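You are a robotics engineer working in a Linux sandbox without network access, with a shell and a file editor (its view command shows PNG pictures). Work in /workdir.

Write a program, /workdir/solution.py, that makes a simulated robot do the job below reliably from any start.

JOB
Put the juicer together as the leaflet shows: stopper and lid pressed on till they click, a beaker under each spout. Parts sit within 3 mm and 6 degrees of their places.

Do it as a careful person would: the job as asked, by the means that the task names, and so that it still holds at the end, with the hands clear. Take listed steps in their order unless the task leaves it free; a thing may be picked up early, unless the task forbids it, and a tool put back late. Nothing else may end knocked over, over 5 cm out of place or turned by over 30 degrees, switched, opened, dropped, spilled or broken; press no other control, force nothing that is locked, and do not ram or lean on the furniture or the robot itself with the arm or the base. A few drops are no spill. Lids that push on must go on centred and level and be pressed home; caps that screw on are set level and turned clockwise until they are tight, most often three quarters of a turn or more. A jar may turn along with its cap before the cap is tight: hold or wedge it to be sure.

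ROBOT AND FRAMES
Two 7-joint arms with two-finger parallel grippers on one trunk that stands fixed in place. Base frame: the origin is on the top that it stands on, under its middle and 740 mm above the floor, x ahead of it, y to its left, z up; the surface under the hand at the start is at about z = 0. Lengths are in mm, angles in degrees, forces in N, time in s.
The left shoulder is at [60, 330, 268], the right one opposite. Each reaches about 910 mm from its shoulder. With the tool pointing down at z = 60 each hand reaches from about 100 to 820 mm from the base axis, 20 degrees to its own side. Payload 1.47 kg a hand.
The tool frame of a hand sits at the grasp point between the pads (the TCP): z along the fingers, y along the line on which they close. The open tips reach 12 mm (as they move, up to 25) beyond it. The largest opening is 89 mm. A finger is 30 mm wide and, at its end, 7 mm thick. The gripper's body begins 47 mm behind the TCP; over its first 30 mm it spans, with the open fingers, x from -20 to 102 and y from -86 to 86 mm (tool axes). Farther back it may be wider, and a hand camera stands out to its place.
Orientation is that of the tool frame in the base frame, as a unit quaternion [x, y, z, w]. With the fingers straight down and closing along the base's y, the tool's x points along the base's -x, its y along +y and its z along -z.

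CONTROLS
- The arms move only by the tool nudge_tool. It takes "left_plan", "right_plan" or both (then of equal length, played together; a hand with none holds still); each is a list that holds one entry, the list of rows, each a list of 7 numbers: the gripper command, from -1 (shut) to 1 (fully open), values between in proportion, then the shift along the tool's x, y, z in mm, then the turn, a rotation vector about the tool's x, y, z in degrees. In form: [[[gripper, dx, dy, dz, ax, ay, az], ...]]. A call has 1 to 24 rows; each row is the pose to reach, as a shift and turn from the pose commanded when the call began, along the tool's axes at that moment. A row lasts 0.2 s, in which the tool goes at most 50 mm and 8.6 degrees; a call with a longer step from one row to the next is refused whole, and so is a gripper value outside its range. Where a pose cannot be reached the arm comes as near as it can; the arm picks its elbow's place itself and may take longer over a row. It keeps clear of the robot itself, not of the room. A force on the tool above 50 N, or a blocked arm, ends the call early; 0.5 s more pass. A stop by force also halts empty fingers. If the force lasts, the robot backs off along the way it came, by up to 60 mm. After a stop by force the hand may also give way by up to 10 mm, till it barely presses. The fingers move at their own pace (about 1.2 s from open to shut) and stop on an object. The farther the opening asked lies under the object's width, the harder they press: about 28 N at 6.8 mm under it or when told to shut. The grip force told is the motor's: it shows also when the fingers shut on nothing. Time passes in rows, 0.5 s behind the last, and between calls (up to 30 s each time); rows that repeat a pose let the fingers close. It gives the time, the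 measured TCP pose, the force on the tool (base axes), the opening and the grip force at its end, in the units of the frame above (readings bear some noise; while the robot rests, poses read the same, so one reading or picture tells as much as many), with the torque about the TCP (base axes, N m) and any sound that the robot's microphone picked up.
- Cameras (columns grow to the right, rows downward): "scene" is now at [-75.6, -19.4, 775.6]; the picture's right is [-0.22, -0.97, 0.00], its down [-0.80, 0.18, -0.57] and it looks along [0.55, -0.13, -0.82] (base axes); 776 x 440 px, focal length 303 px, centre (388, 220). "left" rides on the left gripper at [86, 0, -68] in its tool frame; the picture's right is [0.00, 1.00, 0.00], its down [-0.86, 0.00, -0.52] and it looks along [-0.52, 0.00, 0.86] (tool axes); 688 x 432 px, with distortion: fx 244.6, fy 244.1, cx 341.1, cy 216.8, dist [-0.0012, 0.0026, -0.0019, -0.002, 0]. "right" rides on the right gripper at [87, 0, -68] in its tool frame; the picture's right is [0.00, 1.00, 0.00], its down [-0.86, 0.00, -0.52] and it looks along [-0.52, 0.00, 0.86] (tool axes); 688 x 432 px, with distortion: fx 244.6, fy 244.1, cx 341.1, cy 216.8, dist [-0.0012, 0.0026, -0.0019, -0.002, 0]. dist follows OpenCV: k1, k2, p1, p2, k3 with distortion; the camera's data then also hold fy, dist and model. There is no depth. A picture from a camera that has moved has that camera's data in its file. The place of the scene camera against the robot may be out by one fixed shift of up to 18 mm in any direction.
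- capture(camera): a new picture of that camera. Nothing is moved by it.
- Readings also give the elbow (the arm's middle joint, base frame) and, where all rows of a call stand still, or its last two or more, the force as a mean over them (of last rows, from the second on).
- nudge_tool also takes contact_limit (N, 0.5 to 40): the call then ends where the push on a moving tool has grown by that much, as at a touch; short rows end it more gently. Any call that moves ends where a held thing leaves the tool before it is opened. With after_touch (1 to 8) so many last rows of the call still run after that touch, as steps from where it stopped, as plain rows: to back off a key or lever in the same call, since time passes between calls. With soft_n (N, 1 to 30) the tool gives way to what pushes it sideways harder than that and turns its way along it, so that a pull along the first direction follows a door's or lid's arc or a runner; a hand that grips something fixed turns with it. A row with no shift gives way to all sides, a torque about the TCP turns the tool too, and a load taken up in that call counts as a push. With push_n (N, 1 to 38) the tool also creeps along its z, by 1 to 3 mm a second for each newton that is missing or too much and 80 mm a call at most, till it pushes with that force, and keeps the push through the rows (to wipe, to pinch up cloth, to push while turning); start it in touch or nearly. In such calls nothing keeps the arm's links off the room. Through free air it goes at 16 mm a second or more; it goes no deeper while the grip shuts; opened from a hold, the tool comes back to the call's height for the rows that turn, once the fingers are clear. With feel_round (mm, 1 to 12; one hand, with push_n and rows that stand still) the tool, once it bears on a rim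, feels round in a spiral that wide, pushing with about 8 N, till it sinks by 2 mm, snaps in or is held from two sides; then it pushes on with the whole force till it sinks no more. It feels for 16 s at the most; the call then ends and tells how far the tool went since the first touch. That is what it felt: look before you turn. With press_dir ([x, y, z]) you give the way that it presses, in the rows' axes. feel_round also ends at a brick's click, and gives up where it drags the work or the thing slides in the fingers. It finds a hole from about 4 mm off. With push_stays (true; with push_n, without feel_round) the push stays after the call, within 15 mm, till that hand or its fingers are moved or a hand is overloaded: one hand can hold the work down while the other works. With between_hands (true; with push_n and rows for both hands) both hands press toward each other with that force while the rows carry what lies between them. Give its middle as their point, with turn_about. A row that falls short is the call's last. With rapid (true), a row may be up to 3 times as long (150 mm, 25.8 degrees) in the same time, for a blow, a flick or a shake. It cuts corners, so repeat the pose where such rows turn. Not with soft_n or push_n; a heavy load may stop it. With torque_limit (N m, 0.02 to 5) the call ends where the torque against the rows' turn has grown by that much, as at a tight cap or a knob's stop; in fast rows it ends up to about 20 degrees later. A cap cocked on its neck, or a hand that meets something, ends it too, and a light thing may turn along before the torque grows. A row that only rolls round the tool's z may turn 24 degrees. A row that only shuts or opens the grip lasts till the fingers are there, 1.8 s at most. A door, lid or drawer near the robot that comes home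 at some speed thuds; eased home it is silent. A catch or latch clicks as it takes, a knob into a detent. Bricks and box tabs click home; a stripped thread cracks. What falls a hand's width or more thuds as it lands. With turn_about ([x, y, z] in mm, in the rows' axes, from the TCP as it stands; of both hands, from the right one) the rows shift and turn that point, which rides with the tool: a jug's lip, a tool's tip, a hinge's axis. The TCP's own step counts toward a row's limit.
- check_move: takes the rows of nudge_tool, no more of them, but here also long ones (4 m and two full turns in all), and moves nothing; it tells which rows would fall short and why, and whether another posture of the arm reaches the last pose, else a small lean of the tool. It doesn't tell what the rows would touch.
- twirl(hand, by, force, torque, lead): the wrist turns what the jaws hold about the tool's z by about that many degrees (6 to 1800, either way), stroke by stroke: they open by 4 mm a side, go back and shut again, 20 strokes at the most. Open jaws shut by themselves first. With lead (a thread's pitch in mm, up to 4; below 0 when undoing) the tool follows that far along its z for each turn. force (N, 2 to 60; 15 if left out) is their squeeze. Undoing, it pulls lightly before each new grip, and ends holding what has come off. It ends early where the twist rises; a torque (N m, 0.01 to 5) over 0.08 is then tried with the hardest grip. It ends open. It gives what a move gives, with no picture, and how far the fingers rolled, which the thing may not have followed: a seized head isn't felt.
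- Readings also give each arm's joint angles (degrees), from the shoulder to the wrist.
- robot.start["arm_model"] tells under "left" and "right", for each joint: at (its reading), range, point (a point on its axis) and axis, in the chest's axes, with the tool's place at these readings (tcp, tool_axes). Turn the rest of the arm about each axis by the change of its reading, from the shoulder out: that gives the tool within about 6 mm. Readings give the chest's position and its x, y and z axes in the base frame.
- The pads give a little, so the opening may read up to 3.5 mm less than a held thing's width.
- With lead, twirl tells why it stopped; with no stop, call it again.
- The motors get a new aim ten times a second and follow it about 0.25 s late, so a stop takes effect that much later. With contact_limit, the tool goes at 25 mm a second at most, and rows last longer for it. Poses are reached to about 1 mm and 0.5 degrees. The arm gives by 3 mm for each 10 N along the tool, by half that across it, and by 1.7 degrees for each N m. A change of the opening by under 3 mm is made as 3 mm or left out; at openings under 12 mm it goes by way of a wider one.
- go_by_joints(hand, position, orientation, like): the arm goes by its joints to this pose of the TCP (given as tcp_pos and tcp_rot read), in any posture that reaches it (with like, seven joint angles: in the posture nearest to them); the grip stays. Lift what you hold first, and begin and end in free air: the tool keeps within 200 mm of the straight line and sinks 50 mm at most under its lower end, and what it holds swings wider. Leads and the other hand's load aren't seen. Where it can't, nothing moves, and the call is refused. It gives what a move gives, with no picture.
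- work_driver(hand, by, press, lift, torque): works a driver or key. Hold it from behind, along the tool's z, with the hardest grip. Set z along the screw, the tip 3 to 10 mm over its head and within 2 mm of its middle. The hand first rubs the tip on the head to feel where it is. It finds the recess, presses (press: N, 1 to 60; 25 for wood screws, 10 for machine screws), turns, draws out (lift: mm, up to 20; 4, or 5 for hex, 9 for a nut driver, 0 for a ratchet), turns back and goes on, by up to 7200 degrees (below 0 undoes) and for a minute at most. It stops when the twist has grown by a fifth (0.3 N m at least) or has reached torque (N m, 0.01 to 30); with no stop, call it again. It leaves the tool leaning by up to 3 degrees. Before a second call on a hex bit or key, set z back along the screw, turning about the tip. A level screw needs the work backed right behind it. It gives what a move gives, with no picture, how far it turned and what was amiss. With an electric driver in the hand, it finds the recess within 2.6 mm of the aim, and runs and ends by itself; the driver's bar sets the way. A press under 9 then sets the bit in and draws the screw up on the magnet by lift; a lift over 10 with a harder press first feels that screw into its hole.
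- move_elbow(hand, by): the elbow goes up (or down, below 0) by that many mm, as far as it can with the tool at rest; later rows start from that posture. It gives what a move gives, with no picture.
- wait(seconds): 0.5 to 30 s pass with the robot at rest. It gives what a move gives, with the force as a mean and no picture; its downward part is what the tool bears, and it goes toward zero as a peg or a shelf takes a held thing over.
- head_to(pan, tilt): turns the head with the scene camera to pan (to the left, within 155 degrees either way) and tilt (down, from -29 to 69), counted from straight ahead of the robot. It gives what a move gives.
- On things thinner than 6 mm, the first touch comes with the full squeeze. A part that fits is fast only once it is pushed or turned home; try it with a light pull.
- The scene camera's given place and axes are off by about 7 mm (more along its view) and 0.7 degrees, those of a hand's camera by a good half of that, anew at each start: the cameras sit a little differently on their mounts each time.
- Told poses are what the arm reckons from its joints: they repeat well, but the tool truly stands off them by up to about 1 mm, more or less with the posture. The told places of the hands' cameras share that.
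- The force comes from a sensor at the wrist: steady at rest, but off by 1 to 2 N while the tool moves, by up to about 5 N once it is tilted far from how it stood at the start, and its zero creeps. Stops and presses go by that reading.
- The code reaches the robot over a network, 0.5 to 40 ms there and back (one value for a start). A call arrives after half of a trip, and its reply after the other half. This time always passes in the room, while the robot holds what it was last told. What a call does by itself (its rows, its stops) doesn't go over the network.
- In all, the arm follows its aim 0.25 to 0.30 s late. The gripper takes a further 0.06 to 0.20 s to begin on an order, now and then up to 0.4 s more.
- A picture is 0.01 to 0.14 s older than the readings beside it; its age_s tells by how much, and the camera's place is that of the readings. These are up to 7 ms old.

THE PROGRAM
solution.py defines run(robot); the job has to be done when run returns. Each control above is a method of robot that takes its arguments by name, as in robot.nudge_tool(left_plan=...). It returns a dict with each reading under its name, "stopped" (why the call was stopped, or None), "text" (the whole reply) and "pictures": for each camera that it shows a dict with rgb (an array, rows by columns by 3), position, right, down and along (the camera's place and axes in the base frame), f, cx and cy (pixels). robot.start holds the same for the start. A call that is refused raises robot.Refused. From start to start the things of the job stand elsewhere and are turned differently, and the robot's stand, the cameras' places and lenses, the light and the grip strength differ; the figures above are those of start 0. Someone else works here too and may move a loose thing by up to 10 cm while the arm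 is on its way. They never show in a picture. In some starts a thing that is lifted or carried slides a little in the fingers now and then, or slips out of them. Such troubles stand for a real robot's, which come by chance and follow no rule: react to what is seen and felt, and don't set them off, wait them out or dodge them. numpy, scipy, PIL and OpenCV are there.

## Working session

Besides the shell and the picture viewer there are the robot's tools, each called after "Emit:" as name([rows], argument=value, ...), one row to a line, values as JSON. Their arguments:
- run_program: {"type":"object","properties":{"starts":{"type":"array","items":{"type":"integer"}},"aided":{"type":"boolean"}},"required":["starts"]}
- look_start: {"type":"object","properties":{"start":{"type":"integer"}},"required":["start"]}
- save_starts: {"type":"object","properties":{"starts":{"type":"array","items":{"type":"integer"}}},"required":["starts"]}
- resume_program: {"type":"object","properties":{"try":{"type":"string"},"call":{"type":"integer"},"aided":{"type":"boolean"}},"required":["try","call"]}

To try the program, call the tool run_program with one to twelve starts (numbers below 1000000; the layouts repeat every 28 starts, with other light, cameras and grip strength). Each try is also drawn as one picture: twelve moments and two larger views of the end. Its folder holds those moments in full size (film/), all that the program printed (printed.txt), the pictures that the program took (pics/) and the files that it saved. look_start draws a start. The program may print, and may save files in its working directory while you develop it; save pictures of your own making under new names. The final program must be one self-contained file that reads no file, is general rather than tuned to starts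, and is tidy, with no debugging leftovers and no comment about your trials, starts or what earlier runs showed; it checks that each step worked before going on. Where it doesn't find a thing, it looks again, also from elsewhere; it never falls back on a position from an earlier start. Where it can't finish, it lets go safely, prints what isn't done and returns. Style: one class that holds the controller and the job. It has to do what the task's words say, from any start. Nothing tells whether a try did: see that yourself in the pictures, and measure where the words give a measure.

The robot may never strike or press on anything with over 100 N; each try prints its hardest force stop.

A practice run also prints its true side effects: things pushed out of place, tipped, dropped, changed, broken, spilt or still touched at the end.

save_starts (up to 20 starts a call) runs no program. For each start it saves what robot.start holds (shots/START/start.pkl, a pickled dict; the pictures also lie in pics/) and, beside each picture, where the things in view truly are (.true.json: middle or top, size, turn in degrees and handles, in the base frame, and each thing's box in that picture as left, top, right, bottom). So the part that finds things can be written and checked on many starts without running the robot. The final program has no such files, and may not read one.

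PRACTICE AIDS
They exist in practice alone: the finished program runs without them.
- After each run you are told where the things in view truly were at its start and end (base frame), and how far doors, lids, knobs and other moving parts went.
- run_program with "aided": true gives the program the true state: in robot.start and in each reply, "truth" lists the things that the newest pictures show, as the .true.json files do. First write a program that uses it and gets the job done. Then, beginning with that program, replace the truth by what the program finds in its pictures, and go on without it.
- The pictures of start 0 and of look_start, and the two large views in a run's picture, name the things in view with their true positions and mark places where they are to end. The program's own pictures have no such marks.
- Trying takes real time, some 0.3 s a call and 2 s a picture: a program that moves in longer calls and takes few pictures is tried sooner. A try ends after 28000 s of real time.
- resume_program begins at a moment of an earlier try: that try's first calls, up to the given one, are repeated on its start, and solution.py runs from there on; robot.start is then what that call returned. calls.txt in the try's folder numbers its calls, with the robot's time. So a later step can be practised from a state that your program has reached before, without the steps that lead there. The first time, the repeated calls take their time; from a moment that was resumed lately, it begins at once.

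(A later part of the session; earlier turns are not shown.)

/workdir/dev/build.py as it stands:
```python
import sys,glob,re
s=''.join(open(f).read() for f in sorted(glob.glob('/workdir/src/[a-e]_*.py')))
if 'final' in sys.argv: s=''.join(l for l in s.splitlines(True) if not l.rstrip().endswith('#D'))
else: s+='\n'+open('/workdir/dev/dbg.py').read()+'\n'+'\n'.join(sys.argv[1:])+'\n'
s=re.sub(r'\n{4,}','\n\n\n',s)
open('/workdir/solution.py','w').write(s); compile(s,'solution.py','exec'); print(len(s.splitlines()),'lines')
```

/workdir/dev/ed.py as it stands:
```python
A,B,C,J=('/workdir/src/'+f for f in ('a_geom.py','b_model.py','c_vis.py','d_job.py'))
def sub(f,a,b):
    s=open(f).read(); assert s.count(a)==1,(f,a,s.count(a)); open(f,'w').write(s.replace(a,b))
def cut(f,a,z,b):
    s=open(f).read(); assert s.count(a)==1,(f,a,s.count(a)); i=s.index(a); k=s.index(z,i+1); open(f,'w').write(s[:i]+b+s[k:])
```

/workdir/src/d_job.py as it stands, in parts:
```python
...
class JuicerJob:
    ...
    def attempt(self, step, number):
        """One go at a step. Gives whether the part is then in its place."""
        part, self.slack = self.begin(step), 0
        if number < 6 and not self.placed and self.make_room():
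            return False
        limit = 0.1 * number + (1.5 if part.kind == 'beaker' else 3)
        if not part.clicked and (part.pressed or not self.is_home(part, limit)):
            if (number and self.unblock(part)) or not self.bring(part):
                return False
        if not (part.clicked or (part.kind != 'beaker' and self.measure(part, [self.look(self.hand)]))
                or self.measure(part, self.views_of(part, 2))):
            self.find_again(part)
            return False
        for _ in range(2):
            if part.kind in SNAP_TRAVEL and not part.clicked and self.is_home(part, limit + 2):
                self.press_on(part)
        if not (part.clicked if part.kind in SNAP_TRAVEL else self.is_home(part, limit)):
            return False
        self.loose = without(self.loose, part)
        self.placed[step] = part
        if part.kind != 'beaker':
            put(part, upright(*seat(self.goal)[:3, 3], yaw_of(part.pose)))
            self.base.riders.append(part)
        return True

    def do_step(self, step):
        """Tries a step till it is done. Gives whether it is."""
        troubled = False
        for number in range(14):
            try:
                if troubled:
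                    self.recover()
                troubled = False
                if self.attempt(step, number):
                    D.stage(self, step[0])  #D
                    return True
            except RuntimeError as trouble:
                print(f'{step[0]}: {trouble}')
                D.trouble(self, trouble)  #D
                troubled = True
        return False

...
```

```bash
cd /workdir && PYTHONPATH=dev python3 - <<'E'
from ed import *
sub(J,"for number in range(14):","for number in range(20):")
sub(J,"limit = 0.1 * number + (1.5 if part.kind == 'beaker' else 3)","limit = min(0.1 * number, 1) + (1.5 if part.kind == 'beaker' else 3)")
E
python3 dev/build.py "MAXFAIL=12"; cat dev/dbg.py | head -150
```

```text
2193 lines
import os, time, pickle, sys
os.environ['OMP_NUM_THREADS']='1'
cv2.setNumThreads(1)
np.set_printoptions(precision=1,suppress=True,linewidth=200,legacy='1.25')
class D:
    n=0; t0=time.time(); pics=[]; land=[]; fails=0; out=None; stages=[]
    def log(*a):
        D.out=D.out or open('dbg.txt','w'); print(f'[{D.n}]',*a,file=D.out,flush=True)
    def call(j,c,a):
        D.n+=1; r=j.reading
        if r.get('stopped') and 'as much as was asked' not in r['stopped']: D.log('STOPPED',c,r['stopped'],j.tool(j.hand)[:3,3])
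        if r.get('heard'): D.log('heard',r['heard'])
    def route(h,c,legs):
        if c>25: D.log("route",h,round(c,1),legs and [(len(l.joints),round(float(l.room.min()))) for l in legs])
    def landed(j,h,q=None):
        e=twist(j.tool(h)@inverse(j.aim[h])); e[:3]=j.tool(h)[:3,3]-j.aim[h][:3,3]; D.land.append((D.n,h,q is not None,e,j.joints(h),j.reading[h+'_contact_force'],j.tool(h)))
        if norm(e[:2])>2.5 or (q is not None and abs(q-j.joints(h)).max()>20): D.log('LANDED',h,e,j.joints(h),q)
    def look(j,p,reply):
        D.n+=1; p.n=D.n; p.gap=j.gap(p.hand)
        D.pics.append(dict(n=D.n,hand=p.hand,tool=p.tool,gap=p.gap,mount=p.mount.pose.copy(),things=[(t.kind,t.pose.copy()) for t in j.things()],held=j.held and (j.held.part.kind,j.held.place.copy(),j.held.pinch),table=j.table.get(p.hand),truth=reply.get("truth")))
    def note(p,kind,frame,tag,fit):
        next(e for e in D.pics if e['n']==p.n).setdefault('fits',[]).append((kind,frame.copy(),tag,fit))
    def tracked(j,p,t,before,fit,w):
        D.log('track',t.kind+'+'*bool(t.riders),p.hand[0],f'[{p.n}] fit {fit:.2f} w {w:.0f}',twist(inverse(before)@t.pose)); D.note(p,t.kind,t.pose,'track',fit)
    def held(j,p,exp,tag,f):
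        h=j.held; D.log('held',h.part.kind,f'gap {p.gap} {tag} {f:.2f}',twist(inverse(exp@h.pinch)@h.seen.pose@h.pinch)); D.note(p,h.part.kind,h.seen.pose,tag,f)
    def show(t): return f'{t.fit:.2f}@{middle(t.kind,t.pose)}t{tilt_of(t.pose):.0f}'
    def recognised(j,part,c): D.log('recognise',part.kind,*map(D.show,c))
    def measured(j,part,places):
        e=inverse(seat(j.goal))@part.pose; D.log('sits',part.kind,len(places),e[:3,3],f'tilt {tilt_of(e):.1f} turn {yaw_of(e):.1f}')
    def surveyed(j,c):
        D.log('survey wall',j.walls,{h:twist(m.pose) for h,m in j.mounts.items()})
        for t in j.things():
            if t in () or any(t is x for x in c): D.log('    ',t.kind,D.show(t),round(float(yaw_of(t.pose)),1),'next',[round(float(x.fit),2) for x in c if x.kind==t.kind and not any(x is y for y in j.things())])
        for t in j.leaflets: D.log('    ',t.kind,t.pose[:2,3],round(float(yaw_of(t.pose)),1))
        pickle.dump((j.heights,j.walls,[(t.kind,t.pose) for t in j.things()],j.arms),open(f'map{j.tours}.pkl','wb'))
    def trouble(j,t):
        D.fails+=1; D.log('TROUBLE',t); D.save()
        if D.fails>MAXFAIL: raise SystemError('too many troubles')
    def save(): pickle.dump((D.pics,D.land),open('log.pkl','wb'))
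    def stage(j,s):
        D.log('== done',s,'clock',j.reading['clock'],'real',round(time.time()-D.t0),'cpu',round(time.process_time())); D.save()
        D.log('   base',j.base.pose[:2,3],round(float(yaw_of(j.base.pose)),2))
        if s==STOPAFTER: raise SystemError('stop')
MAXFAIL=5; STOPAFTER=None
_run=run
def run(robot):
    try: _run(robot)
    except SystemError as e: print('ABORT',e)
    finally: D.save()
```

Emit:
run_program(starts=[196,203,198,201,205,209,212,215,219,222])

```text
start 196: the program ran to its end; ended at 757 s after 467 calls; force stops 0; side effects: none; picture: runs/025_start196/film.png
truly, at the start (base frame, mm): juicer base middle [522.0, -141.0, 99.0], turned 73.0 degrees; juicer bowl middle [226.0, -372.0, 31.0], turned 111.0 degrees; wiper cage middle [278.0, 41.0, 36.0], turned 115.0 degrees; strainer middle [456.0, 32.0, 43.0], turned -160.0 degrees; auger middle [265.0, 278.0, 49.0], turned -114.0 degrees; pusher middle [419.0, 175.0, 39.0], turned -171.0 degrees; beaker middle [416.0, 293.0, 50.0], turned -172.0 degrees; beaker middle [246.0, -569.0, 50.0], turned 116.0 degrees; spout stopper middle [370.0, -198.0, 13.0], turned 141.0 degrees; juicer lid middle [487.0, -452.0, 58.0], turned 139.0 degrees; leaflet middle [642.0, 200.0, 133.0], turned -90.0 degrees; empty kale pouch middle [428.0, 370.0, 60.0], turned 0.0 degrees; empty carrot pouch middle [293.0, 370.0, 60.0], turned 0.0 degrees; stopper holder middle [483.0, -290.0, 8.0], turned -90.0 degrees
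truly, at the end (base frame, mm): juicer base middle [546.0, -175.0, 99.0], turned 73.0 degrees; juicer bowl middle [545.0, -172.0, 149.0], turned 73.0 degrees; wiper cage middle [552.0, -178.0, 159.0], turned 74.0 degrees; strainer middle [551.0, -179.0, 166.0], turned 5.0 degrees; auger middle [551.0, -177.0, 172.0], turned -11.0 degrees; pusher middle [577.0, -183.0, 269.0], turned -25.0 degrees; beaker middle [584.0, -68.0, 50.0], turned 25.0 degrees; beaker middle [518.0, -284.0, 50.0], turned 40.0 degrees; spout stopper middle [577.0, -94.0, 161.0], turned -132.0 degrees; juicer lid middle [546.0, -175.0, 233.0], turned 74.0 degrees; small croquette middle [222.0, -792.0, 17.0], turned -90.0 degrees; blue bridge middle [240.0, 695.0, 5.0], turned -90.0 degrees; short divider middle [329.0, -860.0, 27.0], turned -90.0 degrees; chicken bite middle [223.0, -861.0, 20.0], turned -90.0 degrees; filling stand middle [357.0, 695.0, 71.0], turned -90.0 degrees; small croquette middle [142.0, -792.0, 17.0], turned -90.0 degrees
The juicer is put together.

start 203: the program ran to its end; ended at 1285 s after 714 calls; force stops 0; side effects: none; picture: runs/025_start203/film.png
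truly, at the start (base frame, mm): juicer base middle [195.0, -492.0, 99.0], turned 126.0 degrees; juicer bowl middle [209.0, -785.0, 31.0], turned 120.0 degrees; wiper cage middle [252.0, -293.0, 36.0], turned 162.0 degrees; strainer middle [417.0, -345.0, 43.0], turned 143.0 degrees; auger middle [187.0, -104.0, 49.0], turned -75.0 degrees; pusher middle [375.0, -106.0, 39.0], turned -13.0 degrees; beaker middle [477.0, -146.0, 50.0], turned -162.0 degrees; beaker middle [301.0, -1025.0, 50.0], turned 89.0 degrees; spout stopper middle [452.0, -518.0, 13.0], turned -142.0 degrees; juicer lid middle [467.0, -835.0, 58.0], turned -112.0 degrees; empty carrot pouch middle [293.0, -30.0, 60.0], turned 0.0 degrees; empty kale pouch middle [293.0, 55.0, 60.0], turned 0.0 degrees; empty kale pouch middle [428.0, -30.0, 60.0], turned 0.0 degrees; empty carrot pouch middle [428.0, 55.0, 60.0], turned 0.0 degrees
truly, at the end (base frame, mm): juicer base middle [215.0, -452.0, 99.0], turned 124.0 degrees; juicer bowl middle [212.0, -452.0, 149.0], turned 123.0 degrees; pusher middle [241.0, -436.0, 268.0], turned 36.0 degrees; beaker middle [164.0, -358.0, 50.0], turned 20.0 degrees; beaker middle [301.0, -1025.0, 50.0], turned 89.0 degrees; spout stopper middle [172.0, -377.0, 161.0], turned 169.0 degrees; juicer lid middle [215.0, -453.0, 232.0], turned 123.0 degrees
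beaker: the hand met something while pushing the beaker
beaker: no hand can bring the beaker to its place
beaker: the hand met something while pushing the beaker
beaker: no hand can bring the beaker to its place
beaker: no hand can bring the beaker to its place
beaker: no hand can bring the beaker to its place
beaker: no hand can bring the beaker to its place
beaker: no hand can bring the beaker to its place
beaker: no hand can bring the beaker to its place
beaker: no hand can bring the beaker to its place
beaker: no hand can bring the beaker to its place
beaker: no hand can bring the beaker to its place
beaker: no hand can bring the beaker to its place
ABORT too many troubles

start 198: the program ran to its end; ended at 787 s after 493 calls; force stops 0; side effects: none; picture: runs/025_start198/film.png
truly, at the start (base frame, mm): juicer base middle [189.0, -142.0, 99.0], turned -16.0 degrees; juicer bowl middle [226.0, -458.0, 31.0], turned 174.0 degrees; wiper cage middle [299.0, 34.0, 36.0], turned -85.0 degrees; strainer middle [432.0, 22.0, 43.0], turned 87.0 degrees; auger middle [168.0, 71.0, 49.0], turned 100.0 degrees; pusher middle [379.0, 134.0, 39.0], turned 87.0 degrees; beaker middle [600.0, -219.0, 50.0], turned -103.0 degrees; beaker middle [336.0, -706.0, 50.0], turned 156.0 degrees; spout stopper middle [351.0, -287.0, 13.0], turned -53.0 degrees; juicer lid middle [614.0, -460.0, 58.0], turned 26.0 degrees; leaflet middle [644.0, 125.0, 133.0], turned -90.0 degrees; empty kale pouch middle [428.0, 270.0, 60.0], turned 0.0 degrees; stopper holder middle [483.0, -390.0, 8.0], turned -90.0 degrees; empty carrot pouch middle [293.0, 270.0, 60.0], turned 0.0 degrees
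truly, at the end (base frame, mm): juicer base middle [235.0, -152.0, 99.0], turned -14.0 degrees; juicer bowl middle [238.0, -151.0, 149.0], turned -15.0 degrees; wiper cage middle [235.0, -158.0, 159.0], turned -15.0 degrees; strainer middle [236.0, -158.0, 166.0], turned -18.0 degrees; auger middle [235.0, -158.0, 172.0], turned 85.0 degrees; pusher middle [227.0, -183.0, 268.0], turned 73.0 degrees; beaker middle [127.0, -129.0, 50.0], turned -166.0 degrees; juicer lid middle [235.0, -152.0, 232.0], turned -15.0 degrees; small croquette middle [223.0, -892.0, 17.0], turned -90.0 degrees; blue bridge middle [240.0, 595.0, 5.0], turned -90.0 degrees; small croquette middle [143.0, -892.0, 17.0], turned -90.0 degrees; filling stand middle [357.0, 595.0, 71.0], turned -90.0 degrees
lid: the fingers met something on their way to the lid
The juicer is put together.

start 201: the program ran to its end; ended at 639 s after 426 calls; force stops 0; side effects: none; picture: runs/025_start201/film.png
truly, at the start (base frame, mm): juicer base middle [240.0, 62.0, 99.0], turned 130.0 degrees; juicer bowl middle [231.0, -180.0, 31.0], turned 29.0 degrees; wiper cage middle [238.0, 257.0, 36.0], turned -5.0 degrees; strainer middle [457.0, 142.0, 43.0], turned 22.0 degrees; auger middle [269.0, 412.0, 49.0], turned -68.0 degrees; pusher middle [374.0, 256.0, 39.0], turned -4.0 degrees; beaker middle [464.0, 258.0, 50.0], turned -91.0 degrees; beaker middle [662.0, -52.0, 50.0], turned 26.0 degrees; spout stopper middle [512.0, 9.0, 13.0], turned -26.0 degrees; juicer lid middle [572.0, -319.0, 58.0], turned 123.0 degrees; empty kale pouch middle [428.0, 520.0, 60.0], turned 0.0 degrees; empty carrot pouch middle [428.0, 605.0, 60.0], turned 0.0 degrees; empty carrot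 pouch middle [293.0, 520.0, 60.0], turned 0.0 degrees; leaflet middle [640.0, 396.0, 133.0], turned -89.0 degrees; empty kale pouch middle [293.0, 605.0, 60.0], turned 0.0 degrees; stopper holder middle [483.0, -140.0, 8.0], turned -90.0 degrees
truly, at the end (base frame, mm): juicer base middle [240.0, 62.0, 99.0], turned 130.0 degrees; juicer bowl middle [237.0, 62.0, 149.0], turned 130.0 degrees; pusher middle [265.0, 82.0, 269.0], turned 127.0 degrees; beaker middle [172.0, 152.0, 50.0], turned 109.0 degrees; beaker middle [316.0, -22.0, 50.0], turned 154.0 degrees; spout stopper middle [188.0, 132.0, 161.0], turned -46.0 degrees; juicer lid middle [240.0, 62.0, 233.0], turned 129.0 degrees; short divider middle [329.0, -710.0, 27.0], turned -90.0 degrees; chicken bite middle [223.0, -711.0, 20.0], turned -90.0 degrees; rice roll slice middle [223.0, -778.0, 16.0], turned -90.0 degrees; long divider middle [377.0, -710.0, 27.0], turned -90.0 degrees; chicken bite middle [143.0, -711.0, 20.0], turned -90.0 degrees; small croquette middle [222.0, -642.0, 17.0], turned -90.0 degrees; rice roll slice middle [143.0, -778.0, 16.0], turned -90.0 degrees; steel food tray middle [183.0, -710.0, 6.0], turned -90.0 degrees; divider holder middle [353.0, -710.0, 7.0], turned -90.0 degrees
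The juicer is put together.

start 205: the program ran to its end; ended at 559 s after 386 calls; force stops 0; side effects: none; picture: runs/025_start205/film.png
truly, at the start (base frame, mm): juicer base middle [205.0, -160.0, 99.0], turned -64.0 degrees; juicer bowl middle [345.0, -410.0, 31.0], turned -96.0 degrees; wiper cage middle [290.0, 103.0, 36.0], turned -86.0 degrees; strainer middle [450.0, 30.0, 43.0], turned 89.0 degrees; auger middle [223.0, 231.0, 49.0], turned -160.0 degrees; pusher middle [158.0, 1.0, 39.0], turned 99.0 degrees; beaker middle [444.0, 293.0, 50.0], turned 5.0 degrees; beaker middle [450.0, -590.0, 50.0], turned 33.0 degrees; spout stopper middle [225.0, -379.0, 13.0], turned 30.0 degrees; juicer lid middle [497.0, -130.0, 58.0], turned -56.0 degrees; leaflet middle [641.0, 206.0, 133.0], turned -92.0 degrees; empty kale pouch middle [428.0, 370.0, 60.0], turned 0.0 degrees; empty carrot pouch middle [293.0, 370.0, 60.0], turned 0.0 degrees; stopper holder middle [483.0, -290.0, 8.0], turned -90.0 degrees; empty carrot pouch middle [428.0, 455.0, 60.0], turned 0.0 degrees; empty kale pouch middle [293.0, 455.0, 60.0], turned 0.0 degrees
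truly, at the end (base frame, mm): juicer base middle [205.0, -160.0, 99.0], turned -64.0 degrees; juicer bowl middle [209.0, -162.0, 149.0], turned -64.0 degrees; wiper cage middle [202.0, -163.0, 159.0], turned -63.0 degrees; strainer middle [203.0, -164.0, 166.0], turned -33.0 degrees; auger middle [202.0, -163.0, 172.0], turned -120.0 degrees; pusher middle [178.0, -175.0, 269.0], turned 173.0 degrees; beaker middle [152.0, -62.0, 50.0], turned -163.0 degrees; beaker middle [250.0, -265.0, 50.0], turned 164.0 degrees; juicer lid middle [206.0, -161.0, 233.0], turned -63.0 degrees; small croquette middle [223.0, -792.0, 17.0], turned -90.0 degrees; blue bridge middle [240.0, 695.0, 5.0], turned -90.0 degrees; short divider middle [329.0, -860.0, 27.0], turned -90.0 degrees; chicken bite middle [223.0, -861.0, 20.0], turned -90.0 degrees; small croquette middle [143.0, -792.0, 17.0], turned -90.0 degrees; filling stand middle [357.0, 695.0, 71.0], turned -90.0 degrees; long divider middle [377.0, -860.0, 27.0], turned -90.0 degrees
The juicer is put together.

start 209: the program ran to its end; ended at 646 s after 409 calls; force stops 0; side effects: none; picture: runs/025_start209/film.png
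truly, at the start (base frame, mm): juicer base middle [395.0, -135.0, 99.0], turned 89.0 degrees; juicer bowl middle [119.0, -513.0, 31.0], turned -38.0 degrees; wiper cage middle [122.0, 22.0, 36.0], turned 78.0 degrees; strainer middle [321.0, 29.0, 43.0], turned 82.0 degrees; auger middle [295.0, 158.0, 49.0], turned -93.0 degrees; pusher middle [74.0, 218.0, 39.0], turned 81.0 degrees; beaker middle [391.0, 176.0, 50.0], turned -170.0 degrees; beaker middle [495.0, -614.0, 50.0], turned -7.0 degrees; spout stopper middle [291.0, -257.0, 13.0], turned 137.0 degrees; juicer lid middle [459.0, -481.0, 58.0], turned -77.0 degrees; leaflet middle [560.0, 203.0, 133.0], turned -89.0 degrees; empty kale pouch middle [378.0, 320.0, 60.0], turned 0.0 degrees; empty carrot pouch middle [378.0, 405.0, 60.0], turned 0.0 degrees; empty carrot pouch middle [243.0, 320.0, 60.0], turned 0.0 degrees; empty kale pouch middle [243.0, 405.0, 60.0], turned 0.0 degrees; stopper holder middle [433.0, -340.0, 8.0], turned -90.0 degrees
truly, at the end (base frame, mm): juicer base middle [395.0, -135.0, 99.0], turned 89.0 degrees; juicer bowl middle [393.0, -133.0, 149.0], turned 89.0 degrees; pusher middle [427.0, -136.0, 269.0], turned -146.0 degrees; beaker middle [404.0, -23.0, 50.0], turned 83.0 degrees; beaker middle [398.0, -249.0, 50.0], turned 67.0 degrees; spout stopper middle [402.0, -48.0, 161.0], turned 161.0 degrees; juicer lid middle [395.0, -135.0, 233.0], turned 90.0 degrees; filling stand middle [307.0, 645.0, 71.0], turned -90.0 degrees; small croquette middle [172.0, -842.0, 17.0], turned -90.0 degrees; short divider middle [279.0, -910.0, 27.0], turned -90.0 degrees; long divider middle [327.0, -910.0, 27.0], turned -90.0 degrees; chicken bite middle [173.0, -911.0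, 20.0], turned -90.0 degrees; small croquette middle [92.0, -842.0, 17.0], turned -90.0 degrees
The juicer is put together.

start 212: the program ran to its end; ended at 549 s after 367 calls; force stops 0; side effects: none; picture: runs/025_start212/film.png
truly, at the start (base frame, mm): juicer base middle [420.0, -160.0, 99.0], turned 87.0 degrees; juicer bowl middle [308.0, -387.0, 31.0], turned 72.0 degrees; wiper cage middle [167.0, -147.0, 36.0], turned -2.0 degrees; strainer middle [318.0, 22.0, 43.0], turned 84.0 degrees; auger middle [449.0, 39.0, 49.0], turned -143.0 degrees; pusher middle [331.0, 124.0, 39.0], turned 179.0 degrees; beaker middle [167.0, 148.0, 50.0], turned 50.0 degrees; beaker middle [311.0, -712.0, 50.0], turned -98.0 degrees; spout stopper middle [654.0, -246.0, 13.0], turned 69.0 degrees; juicer lid middle [532.0, -524.0, 58.0], turned -66.0 degrees; leaflet middle [641.0, 140.0, 133.0], turned -92.0 degrees; empty kale pouch middle [428.0, 270.0, 60.0], turned 0.0 degrees; empty carrot pouch middle [293.0, 270.0, 60.0], turned 0.0 degrees; empty carrot pouch middle [428.0, 355.0, 60.0], turned 0.0 degrees; empty kale pouch middle [293.0, 355.0, 60.0], turned 0.0 degrees; stopper holder middle [483.0, -390.0, 8.0], turned -90.0 degrees
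truly, at the end (base frame, mm): juicer base middle [420.0, -160.0, 99.0], turned 87.0 degrees; juicer bowl middle [418.0, -158.0, 149.0], turned 86.0 degrees; wiper cage middle [425.0, -160.0, 159.0], turned -94.0 degrees; strainer middle [424.0, -159.0, 166.0], turned -55.0 degrees; auger middle [425.0, -160.0, 172.0], turned -56.0 degrees; pusher middle [451.0, -163.0, 268.0], turned 54.0 degrees; beaker middle [432.0, -49.0, 50.0], turned -103.0 degrees; beaker middle [417.0, -273.0, 50.0], turned 111.0 degrees; spout stopper middle [431.0, -74.0, 161.0], turned -160.0 degrees; juicer lid middle [420.0, -160.0, 232.0], turned 86.0 degrees; small croquette middle [223.0, -892.0, 17.0], turned -90.0 degrees; blue bridge middle [240.0, 595.0, 5.0], turned -90.0 degrees; filling stand middle [357.0, 595.0, 71.0], turned -90.0 degrees; small croquette middle [143.0, -892.0, 17.0], turned -90.0 degrees
The juicer is put together.

start 215: the program ran to its end; ended at 536 s after 354 calls; force stops 0; side effects: none; picture: runs/025_start215/film.png
truly, at the start (base frame, mm): juicer base middle [321.0, -116.0, 99.0], turned -24.0 degrees; juicer bowl middle [236.0, -414.0, 31.0], turned 84.0 degrees; wiper cage middle [248.0, 83.0, 36.0], turned -173.0 degrees; strainer middle [480.0, 86.0, 43.0], turned 170.0 degrees; auger middle [186.0, 216.0, 49.0], turned 172.0 degrees; pusher middle [282.0, 284.0, 39.0], turned 90.0 degrees; beaker middle [375.0, 136.0, 50.0], turned -77.0 degrees; beaker middle [484.0, -634.0, 50.0], turned -82.0 degrees; spout stopper middle [532.0, -200.0, 13.0], turned 130.0 degrees; juicer lid middle [455.0, -453.0, 58.0], turned -58.0 degrees; empty kale pouch middle [428.0, 370.0, 60.0], turned 0.0 degrees; leaflet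 middle [649.0, 177.0, 133.0], turned -90.0 degrees; empty carrot pouch middle [293.0, 370.0, 60.0], turned 0.0 degrees; empty carrot pouch middle [428.0, 455.0, 60.0], turned 0.0 degrees; empty kale pouch middle [293.0, 455.0, 60.0], turned 0.0 degrees; stopper holder middle [483.0, -290.0, 8.0], turned -90.0 degrees
truly, at the end (base frame, mm): juicer base middle [321.0, -116.0, 99.0], turned -24.0 degrees; juicer bowl middle [324.0, -115.0, 149.0], turned -24.0 degrees; wiper cage middle [319.0, -121.0, 159.0], turned -23.0 degrees; strainer middle [319.0, -120.0, 166.0], turned -80.0 degrees; auger middle [318.0, -122.0, 172.0], turned -152.0 degrees; pusher middle [308.0, -145.0, 268.0], turned -23.0 degrees; beaker middle [422.0, -167.0, 50.0], turned 79.0 degrees; beaker middle [216.0, -73.0, 50.0], turned -31.0 degrees; spout stopper middle [398.0, -157.0, 161.0], turned 106.0 degrees; juicer lid middle [321.0, -116.0, 232.0], turned -24.0 degrees; small croquette middle [222.0, -792.0, 17.0], turned -90.0 degrees; blue bridge middle [240.0, 695.0, 5.0], turned -90.0 degrees; short divider middle [329.0, -860.0, 27.0], turned -90.0 degrees; chicken bite middle [223.0, -861.0, 20.0], turned -90.0 degrees; filling stand middle [357.0, 695.0, 71.0], turned -90.0 degrees; small croquette middle [142.0, -792.0, 17.0], turned -90.0 degrees
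The juicer is put together.

start 219: the program ran to its end; ended at 765 s after 473 calls; force stops 0; side effects: none; picture: runs/025_start219/film.png
truly, at the start (base frame, mm): juicer base middle [219.0, -80.0, 99.0], turned 158.0 degrees; juicer bowl middle [271.0, -322.0, 31.0], turned 157.0 degrees; wiper cage middle [91.0, 108.0, 36.0], turned -2.0 degrees; strainer middle [460.0, 115.0, 43.0], turned -112.0 degrees; auger middle [199.0, 278.0, 49.0], turned 98.0 degrees; pusher middle [336.0, 111.0, 39.0], turned -62.0 degrees; beaker middle [388.0, 280.0, 50.0], turned 152.0 degrees; beaker middle [288.0, -608.0, 50.0], turned 163.0 degrees; spout stopper middle [572.0, -241.0, 13.0], turned -140.0 degrees; juicer lid middle [599.0, -462.0, 58.0], turned 84.0 degrees; empty kale pouch middle [428.0, 370.0, 60.0], turned 0.0 degrees; empty carrot pouch middle [293.0, 370.0, 60.0], turned 0.0 degrees; empty carrot pouch middle [428.0, 455.0, 60.0], turned 0.0 degrees; empty kale pouch middle [293.0, 455.0, 60.0], turned 0.0 degrees; leaflet middle [642.0, 200.0, 133.0], turned -90.0 degrees; stopper holder middle [483.0, -290.0, 8.0], turned -90.0 degrees
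truly, at the end (base frame, mm): juicer base middle [258.0, -63.0, 99.0], turned 156.0 degrees; juicer bowl middle [254.0, -64.0, 149.0], turned 157.0 degrees; wiper cage middle [259.0, -58.0, 159.0], turned -22.0 degrees; strainer middle [258.0, -57.0, 166.0], turned 148.0 degrees; auger middle [260.0, -59.0, 172.0], turned -90.0 degrees; pusher middle [271.0, -33.0, 269.0], turned 106.0 degrees; beaker middle [157.0, -14.0, 50.0], turned -27.0 degrees; beaker middle [363.0, -104.0, 50.0], turned 94.0 degrees; spout stopper middle [180.0, -24.0, 161.0], turned 7.0 degrees; juicer lid middle [258.0, -63.0, 233.0], turned 157.0 degrees; small croquette middle [223.0, -792.0, 17.0], turned -90.0 degrees; short divider middle [329.0, -860.0, 27.0], turned -90.0 degrees; chicken bite middle [223.0, -861.0, 20.0], turned -90.0 degrees; small croquette middle [143.0, -792.0, 17.0], turned -90.0 degrees; filling stand middle [357.0, 695.0, 71.0], turned -90.0 degrees; long divider middle [377.0, -860.0, 27.0], turned -90.0 degrees
The juicer is put together.

start 222: the program ran to its end; ended at 626 s after 447 calls; force stops 0; side effects: none; picture: runs/025_start222/film.png
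truly, at the start (base frame, mm): juicer base middle [287.0, 143.0, 99.0], turned -112.0 degrees; juicer bowl middle [206.0, -156.0, 31.0], turned -149.0 degrees; wiper cage middle [256.0, 360.0, 36.0], turned 177.0 degrees; strainer middle [529.0, 56.0, 43.0], turned -10.0 degrees; auger middle [420.0, 463.0, 49.0], turned 45.0 degrees; pusher middle [491.0, 323.0, 39.0], turned 25.0 degrees; beaker middle [481.0, 230.0, 50.0], turned -110.0 degrees; beaker middle [433.0, -384.0, 50.0], turned -8.0 degrees; spout stopper middle [407.0, -3.0, 13.0], turned 73.0 degrees; juicer lid middle [440.0, -225.0, 58.0], turned 176.0 degrees; empty kale pouch middle [428.0, 570.0, 60.0], turned 0.0 degrees; empty carrot pouch middle [293.0, 570.0, 60.0], turned 0.0 degrees; empty carrot pouch middle [428.0, 655.0, 60.0], turned 0.0 degrees; empty kale pouch middle [293.0, 655.0, 60.0], turned 0.0 degrees; leaflet middle [642.0, 400.0, 133.0], turned -90.0 degrees; stopper holder middle [483.0, -90.0, 8.0], turned -90.0 degrees
truly, at the end (base frame, mm): juicer base middle [287.0, 143.0, 99.0], turned -112.0 degrees; juicer bowl middle [288.0, 140.0, 149.0], turned -111.0 degrees; pusher middle [257.0, 154.0, 269.0], turned -150.0 degrees; beaker middle [241.0, 40.0, 50.0], turned -105.0 degrees; beaker middle [323.0, 249.0, 50.0], turned -30.0 degrees; spout stopper middle [250.0, 64.0, 161.0], turned -169.0 degrees; juicer lid middle [287.0, 143.0, 233.0], turned -111.0 degrees; empty kale pouch middle [293.0, 655.0, 60.0], turned 0.0 degrees; rice roll slice middle [223.0, -728.0, 16.0], turned -90.0 degrees; short divider middle [329.0, -660.0, 27.0], turned -90.0 degrees; chicken bite middle [223.0, -661.0, 20.0], turned -90.0 degrees; rice roll slice middle [143.0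, -728.0, 16.0], turned -90.0 degrees; long divider middle [377.0, -660.0, 27.0], turned -90.0 degrees; chicken bite middle [143.0, -661.0, 20.0], turned -90.0 degrees; empty carrot pouch middle [428.0, 655.0, 60.0], turned 0.0 degrees; steel food tray middle [183.0, -660.0, 6.0], turned -90.0 degrees
stopper: the stopper slipped out of the fingers
The juicer is put together.
```

```bash
cd /workdir && grep -n "== done" runs/025_start203/dbg.txt; awk '/== done pusher/{f=1} f' runs/025_start203/dbg.txt | cut -c1-220 | head -120; head -40 runs/025_start203/dbg.txt | cut -c1-200
```

```text
55:[108] == done bowl clock 228.8 real 413 cpu 70
82:[147] == done stopper clock 270.6 real 480 cpu 71
99:[177] == done cage clock 307.2 real 533 cpu 74
119:[207] == done strainer clock 344.5 real 592 cpu 76
134:[238] == done auger clock 384.6 real 650 cpu 79
157:[280] == done lid clock 445.8 real 753 cpu 82
173:[310] == done pusher clock 485.9 real 817 cpu 85
[310] == done pusher clock 485.9 real 817 cpu 85
[310]    base [ 219.6 -449.3] 123.89
[310] plan beaker taking [0. 2.] setting [217.9 219.1]
[310]   push starts [(16, 212), (17, 215), (17, 213), (18, 12), (18, 2), (19, 1), (20, 1), (21, 1)]
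[310]   -> right 2.7 lean -30 False
[314] track beaker r [314] fit 0.80 w 606 [ 0.9  0.7  0.  -0.  -0.   0. ]
[317] track beaker r [317] fit 0.72 w 503 [ 0.4  0.4  0.  -0.   0.   0. ]
[322] held beaker gap 55.2 first 0.62 [ 0.1 -0.   0.8 -0.2 -0.   0. ]
[326] held beaker gap 55.2 steady 0.69 [-0.   0.2  0.1  0.1 -0.1  0. ]
[326] held beaker gap 55.2 SLID 0.75 [-0.1  0.2  0.1  0.1 -0.1  3.2]
[326] carry beaker 1.2 turn 180 [ 0.  0. 44.] [ 0.  0. 44.]
[330] held beaker gap 54.9 steady 0.48 [-0.  -0.2 -0.1 -0.4  0.1 -0. ]
[330] held beaker gap 54.9 SLID 0.89 [-3.7 -0.3  5.7 -0.7 -2.9  1.7]
[332] held beaker gap 54.9 steady 0.86 [ 0.3  0.2  0.   0.2  0.1 -0. ]
[336] set beaker short [0.3 0.4 1.1] [0.1, -0.1, 0.5]
[349] track base+ r [345] fit 0.68 w 2043 [-0.5  0.5 -0.   0.  -0.  -0. ]
[349] track beaker r [345] fit 0.84 w 425 [-0.3 -0.3  0.   0.   0.   0. ]
[349] track base+ r [349] fit 0.79 w 1264 [ 0.3 -0.5 -0.   0.  -0.  -0. ]
[349] track beaker r [349] fit 0.76 w 333 [-0.2  0.   0.  -0.   0.   0. ]
[349] sits beaker 2 [ -4.4 -70.5  -0. ] tilt 0.0 turn 56.2
[349] push right 8.1 [-61.  -35.6]
[354] track base+ r [354] fit 0.53 w 570 [-1.   0.9  0.  -0.   0.  -0. ]
[355] track beaker r [355] fit 0.67 w 194 [3.7 4.1 0.  0.  0.  0. ]
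[369] track base+ r [366] fit 0.69 w 2084 [-0.4  0.9 -0.  -0.   0.  -0. ]
[369] track beaker r [366] fit 0.55 w 333 [ 0.1  0.6 -0.   0.   0.  -0. ]
[369] track base+ r [369] fit 0.79 w 2028 [ 0.5 -0.5 -0.   0.   0.  -0. ]
[369] track beaker r [369] fit 0.54 w 298 [ 0.3  0.1 -0.  -0.  -0.  -0. ]
[369] sits beaker 2 [ -0.3 -11.9   0. ] tilt 0.0 turn 0.0
[373] track base+ r [373] fit 0.58 w 596 [-1.1  0.5  0.  -0.   0.   0. ]
[374] track beaker r [374] fit 0.79 w 148 [-0.4  0.3  0.   0.   0.   0. ]
[381] TROUBLE the hand met something while pushing the beaker
[390] feeling [ 312.5 -298.1  389.8] 10.5
[391] feeling [ 290.5 -298.8  388.2] 10.5
[392] feeling [ 269.1 -299.9  385.1] 10.5
[393] feeling [ 248.4 -301.1  380.7] 10.5
[394] feeling [ 228.5 -302.7  375. ] 10.5
[395] feeling [ 209.5 -304.4  368.1] 10.5
[396] feeling [ 191.6 -306.3  360. ] 10.5
[398] recognise beaker 0.45@[ 164.2 -355.3   50. ]t0 0.45@[ 164.2 -355.3   50. ]t0 0.09@[ -52.2 -236.4   50. ]t0 0.10@[ -36.7 -336.5   50. ]t0 0.17@[ -26.  -356.9   27.1]t88 0.13@[ -22.1 -326.4   27.1]t88
[398] push left 110.7 [-7.7 -0.6]
[398] plan beaker taking [219.4 214.8] setting [222.  219.2]
[398]   push starts [(24, 212), (25, 217), (26, 5), (28, 1), (36, 215), (37, 16), (38, 4), (40, 1)]
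[398]   -> left 215.8 lean -30 False
[398] plan beaker taking [221.4 219.8] setting [220.2 216.4]
[398]   push starts [(24, 223), (25, 23), (26, 4), (28, 1), (36, 213), (37, 12), (38, 3), (40, 1)]
[398]   -> left 223.8 lean 60 False
[398] TROUBLE no hand can bring the beaker to its place
[398] feeling [ 196.  -305.6  362.4] 10.6
[399] feeling [ 214.4 -304.   370.2] 10.6
[400] feeling [ 233.7 -302.5  376.8] 10.6
[401] feeling [ 253.9 -301.   382.2] 10.6
[402] feeling [ 274.8 -299.7  386.3] 10.6
[403] feeling [ 296.5 -298.4  388.9] 10.6
[404] feeling [ 318.7 -297.3  390.2] 10.6
[412] feeling [ 274.8 -435.9  389.2] 8.0
[413] feeling [ 254.  -432.5  387.1] 8.0
[414] feeling [ 234.1 -428.3  383.9] 8.0
[415] feeling [ 215.  -423.3  379.5] 8.0
[416] feeling [ 197.  -417.8  374. ] 8.0
[417] feeling [ 180.1 -411.7  367.5] 8.0
[418] feeling [ 164.2 -405.3  360. ] 8.0
[420] recognise beaker 0.55@[ 164.2 -355.1   50. ]t0 0.55@[ 164.2 -355.1   50. ]t0 0.12@[ -15.9 -289.7   50. ]t0 0.16@[ 158.2 -364.2   27.1]t88 0.10@[-30.3  77.3  27.1]t88 0.19@[271.4 120.1  27.1]t88
[420] push left 20.2 [-7.7 -0.9]
[420] feeling [ 173.4 -408.3  363.8] 8.0
[421] feeling [ 191.5 -413.8  371.3] 8.0
[422] feeling [ 210.7 -419.2  377.7] 8.0
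[423] feeling [ 230.8 -424.4  382.8] 8.0
[424] feeling [ 251.8 -429.3  386.5] 8.0
[425] feeling [ 273.5 -434.   388.8] 8.0
[426] feeling [ 295.9 -438.3  389.7] 8.0
[434] track base+ l [434] fit 0.59 w 1303 [ 0.1 -0.1 -0.   0.  -0.  -0. ]
[435] track beaker l [435] fit 0.64 w 405 [-0.4  0.   0.  -0.   0.   0. ]
[450] track base+ r [448] fit 0.76 w 2071 [ 0.1 -0.2 -0.   0.   0.  -0. ]
[450] track beaker r [448] fit 0.55 w 296 [-2.5 -2.2  0.   0.  -0.   0. ]
[450] track base+ r [450] fit 0.67 w 1964 [-0.7  0.4 -0.   0.  -0.  -0. ]
[450] track beaker r [450] fit 0.54 w 316 [-0.2  0.   0.   0.   0.   0. ]
[450] sits beaker 2 [-4.2 -5.6 -0. ] tilt 0.0 turn 0.0
[458] track base+ l [458] fit 0.60 w 1293 [ 0.7 -0.4 -0.   0.  -0.  -0. ]
[459] track beaker l [459] fit 0.65 w 411 [ 0.5  0.4  0.   0.  -0.  -0. ]
[465] TROUBLE the hand met something while pushing the beaker
[477] feeling [ 251.9 -472.4  406.5] 8.2
[478] feeling [ 235.5 -460.3  401.7] 8.2
[479] feeling [ 219.7 -448.5  395.6] 8.2
[480] feeling [ 204.6 -437.3  388.4] 8.2
[481] feeling [ 190.1 -426.5  379.9] 8.2
[482] feeling [ 176.5 -416.4  370.5] 8.2
[483] feeling [ 163.7 -406.9  360. ] 8.2
[485] recognise beaker 0.54@[ 163.3 -357.7   50. ]t0 0.54@[ 163.3 -357.7   50. ]t0 0.12@[ -15.7 -287.9   50. ]t0 0.19@[269.6 120.1  27.1]t88
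[485] push right 112.4 [-6.6  1.2]
[485] plan beaker taking [224.4 219.8] setting [222. 218.]
[485]   push starts [(29, 216), (30, 216), (31, 6), (33, 5), (36, 219), (37, 16), (38, 5), (40, 5)]
[485]   -> left 229.6 lean -30 False
[485] plan beaker taking [222.1 217.7] setting [220.2 220.2]
[485]   push starts [(29, 223), (30, 23), (31, 5), (33, 5), (36, 217), (37, 12), (38, 5), (40, 5)]
[485]   -> left 225.4 lean -30 False
[485] TROUBLE no hand can bring the beaker to its place
[485] feeling [ 175.6 -416.8  369.8] 7.7
[486] feeling [ 189.3 -427.1  379.3] 7.7
[487] feeling [ 203.7 -438.1  387.8] 7.7
[488] feeling [ 218.9 -449.6  395.1] 7.7
[489] feeling [ 234.7 -461.7  401.2] 7.7
[490] feeling [ 251.1 -474.2  406. ] 7.7
[491] feeling [ 267.9 -487.1  409.5] 7.7
[499] feeling [ 251.  -473.8  406.5] 8.3
[500] feeling [ 234.7 -461.5  401.7] 8.3
[501] feeling [ 219.  -449.7  395.6] 8.3
[502] feeling [ 203.9 -438.3  388.3] 8.3
[503] feeling [ 189.6 -427.5  379.9] 8.3
[504] feeling [ 176.  -417.3  370.5] 8.3
[505] feeling [ 163.3 -407.7  360. ] 8.3
[507] recognise beaker 0.50@[ 163.5 -358.    50. ]t0 0.50@[ 163.5 -358.    50. ]t0 0.14@[ -62.9 -215.5   50. ]t0 0.08@[ 9.3 68.9 27.1]t88 0.91@[ 113.5 -611.8   27.1]t88
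[507] rescue beaker direct 8.705114837527015
[507]   -> 8.705114837527015 ('right', (0, 0, 40), array([ 460., -140.,    0.,    0.,    0.,    0.]))
[508] feeling [ 171.9 -416.7  365.6] 8.5
[509] feeling [ 184.1 -430.1  372.6] 8.5
[510] feeling [ 196.5 -444.4  378.5] 8.5
[511] feeling [ 209.  -459.7  383.2] 8.5
[512] feeling [ 221.5 -476.   386.7] 8.5
[513] feeling [ 233.8 -493.1  389. ] 8.5
[514] feeling [ 246.  -511.1  389.9] 8.5
[30] recognise holder 0.18@[  73.5 -302.4    8. ]t0 0.18@[  64.8 -370.4    8. ]t0
[30] survey wall [745, 895] {'right': array([-2.7,  3.1, -1.5, -0.4, -0.2, -0.2]), 'left': array([ 4.5,  1.2,  2.4,  0.3,  0.1, -0.3])}
[30]      base 0.77@[ 197.8 -489.5   99. ]t0 125.9 next []
[30]      stopper 0.94@[ 452.1 -518.3   13. ]t0 -0.0 next [-0.34]
[30]      strainer 0.84@[ 416.9 -344.8   42.5]t0 -0.0 next []
[30]      beaker 0.78@[ 477.1 -145.7   50. ]t0 0.0 next [0.15, 0.19, 0.17, 0.2]
[30]      auger 0.72@[ 186.9 -103.6   49. ]t0 0.0 next [0.27, 0.21]
[30]      cage 0.69@[ 251.7 -292.7   35.5]t0 161.8 next [0.23, 0.22, 0.2]
[30]      pusher 0.67@[ 375.1 -105.8   39. ]t0 0.0 next [0.37, 0.37, 0.21]
[30]      bowl 0.66@[ 216.2 -783.5   31. ]t0 120.6 next [0.3, 0.18, 0.05]
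[30]      lid 0.62@[ 461.9 -833.7   57.5]t0 -115.0 next [0.26, 0.13]
[30]      beaker 0.57@[  299.  -1028.6    50. ]t0 0.0 next [0.15, 0.19, 0.17, 0.2]
[30]      leaflet [ 545.4 -220.6] -2.4
[30]      leaflet [545. 295.] 0.0
[30] shift 110 [(232, array([-14.7,  20.2])), (355, array([-25.8,  35.6])), (234, array([-18. ,  17.4])), (360, array([-31.6,  30.6])), (234, array([-20.7,  14. ])), (357, array([-36.5,  24.6])), (230
[34] feeling [ 171.3 -627.8  164.1] 6.5
[35] feeling [ 161.3 -610.5  154.1] 6.5
[36] feeling [ 151.9 -592.3  144. ] 6.5
[38] track base r [38] fit 0.55 w 991 [ 0.9 -1.2  0.   0.   0.  -0. ]
[39] track base r [39] fit 0.55 w 991 [ 0.2 -0.4  0.   0.   0.  -0. ]
[42] LANDED right [ -2.4 -10.3   4.4  -1.1  -0.1  -0.3] [-81.3   0.3   1.6 149.2  23.5  65.9  17.9] None
[75] recognise holder 0.20@[  75.  -302.4    8. ]t0 0.12@[  96.3 -358.4    8. ]t0 0.12@[ 261.5 -260.1    8. ]t0
[75] survey wall [745, 895] {'right': array([-2.7,  3.1, -1.6, -0.4, -0.2, -0.2]), 'left': array([ 4.5,  1.1,  2.6,  0.3,  0.1, -0.3])}
[75]      base 0.78@[ 218.4 -449.8   99. ]t0 124.0 next []
[75]      stopper 0.94@[ 452.1 -518.4   13. ]t0 -0.0 next [-0.32, -0.47]
[75]      strainer 0.85@[ 416.9 -344.8   42.5]t0 0.0 next []
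[75]      beaker 0.83@[ 477.1 -145.8   50. ]t0 0.0 next [0.24, 0.16, 0.11, 0.17]
[75]      pusher 0.73@[ 374.9 -105.9   39. ]t0 -0.0 next [0.44, 0.41, 0.37]
[75]      auger 0.72@[ 186.5 -104.    49. ]t0 -0.0 next [0.25, 0.21]
[75]      bowl 0.66@[ 216.2 -783.4   31. ]t0 120.3 next [0.04, 0.07, 0.32]
[75]      lid 0.66@[ 461.6 -833.3   57.5]t0 -110.1 next [0.28, 0.16]
[75]      cage 0.63@[ 251.8 -292.8   35.5]t0 162.1 next [0.11, 0.23, 0.23]
[75]      beaker 0.62@[  299.4 -1024.7    50. ]t0 -0.0 next [0.24, 0.16, 0.11, 0.17]
[75]      leaflet [ 545.4 -220.6] -2.4
[75]      leaflet [546.5  29.5] 0.4
[75]      leaflet [545.5 295. ] 0.0
[75] shift 12 []
[75] plan bowl taking [ 12.  313.2] setting [  0.  238.4]
[75]   -> right 12.0 lean 0 True
[80] track bowl r [80] fit 0.68 w 1745 [ 0.2 -0.3  0.  -0.  -0.  -0.5]
```

View /workdir/runs/025_start203/film.png

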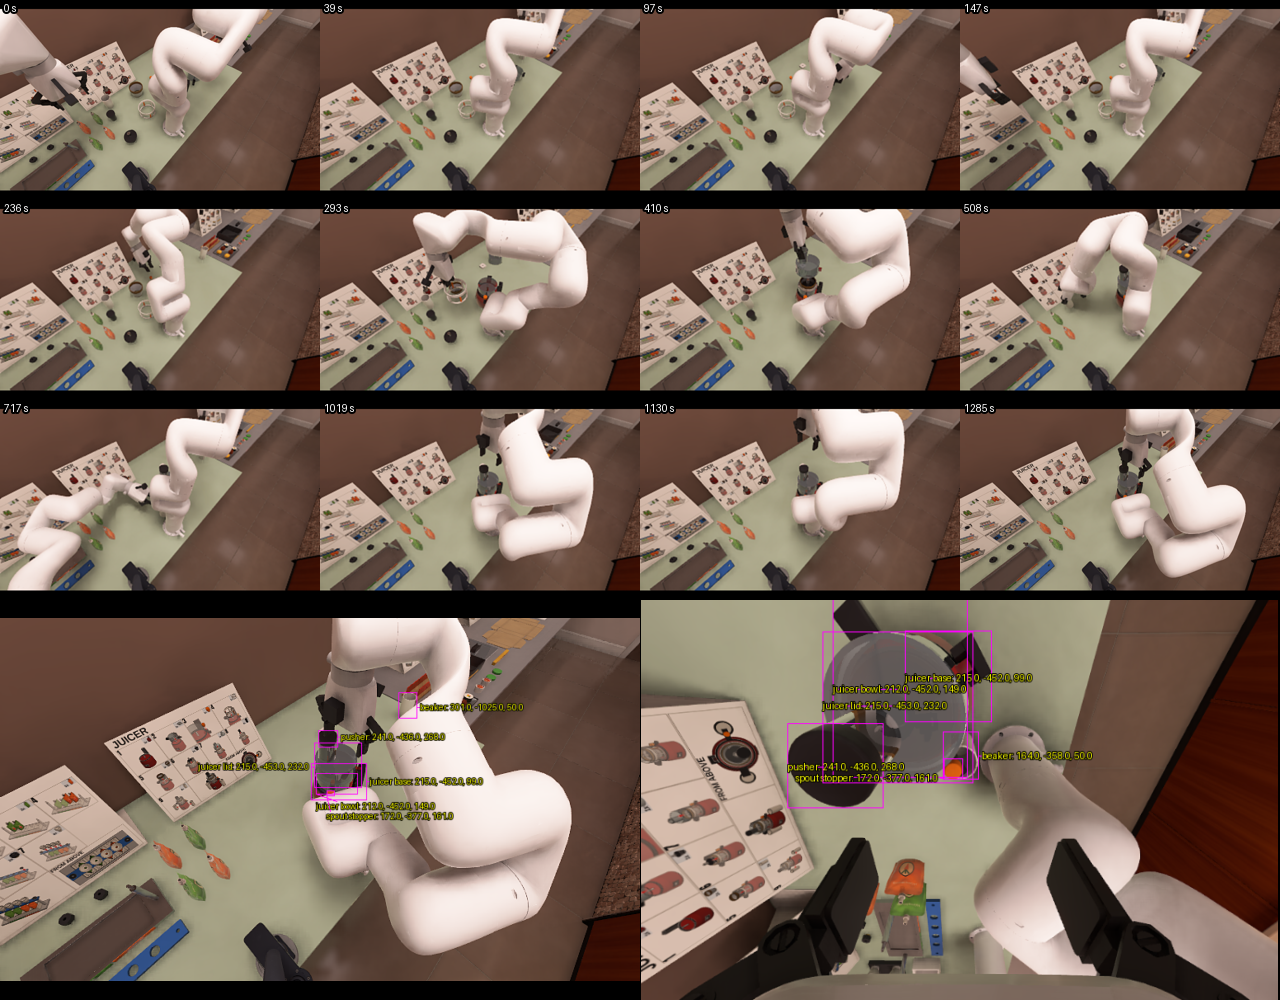

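```bash
cd /workdir && cat dev/t41.py; sed -n 350,384p runs/025_start203/calls.txt | cut -c1-260; sed -n 452,468p runs/025_start203/calls.txt | cut -c1-260
```

```text
import pickle,sys,numpy as np
np.set_printoptions(precision=1,suppress=True,linewidth=200,legacy='1.25')
run,a,b=sys.argv[1],int(sys.argv[2]),int(sys.argv[3])
P,L=pickle.load(open(f'/workdir/runs/{run}/log.pkl','rb'))
for l in L:
    if a<=l[0]<=b: print(l[0],l[1][0],l[6][:3,3],'err',l[3],'F',np.array(l[5]))
350 543.8 s nudge_tool
351 545.3 s go_by_joints
352 547.3 s go_by_joints
353 548.4 s go_by_joints
354 548.4 s capture
355 548.6 s capture
356 549.5 s nudge_tool
357 553.2 s nudge_tool
358 559.4 s nudge_tool
359 560.2 s nudge_tool
360 562.2 s nudge_tool
361 564.2 s nudge_tool
362 565.0 s nudge_tool
363 566.8 s go_by_joints
364 568.0 s go_by_joints
365 569.8 s nudge_tool
366 569.8 s capture
367 571.5 s go_by_joints
368 572.6 s go_by_joints
369 572.7 s capture
370 575.0 s nudge_tool
371 577.4 s go_by_joints
372 579.6 s go_by_joints
373 579.6 s capture
374 579.8 s capture
375 580.7 s nudge_tool
376 584.5 s nudge_tool
377 589.8 s nudge_tool
378 591.5 s nudge_tool
379 593.5 s nudge_tool
380 595.5 s nudge_tool
381 596.3 s nudge_tool
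382 599.0 s go_by_joints
383 601.0 s go_by_joints
384 602.5 s nudge_tool
452 736.1 s go_by_joints
453 738.3 s go_by_joints
454 740.9 s go_by_joints
455 743.4 s go_by_joints
456 746.1 s go_by_joints
457 748.1 s go_by_joints
458 748.1 s capture
459 748.3 s capture
460 749.2 s nudge_tool
461 752.9 s nudge_tool
462 755.5 s nudge_tool
463 756.5 s nudge_tool
464 758.5 s nudge_tool
465 759.2 s nudge_tool
466 761.4 s go_by_joints
467 764.0 s go_by_joints
468 765.7 s go_by_joints
```

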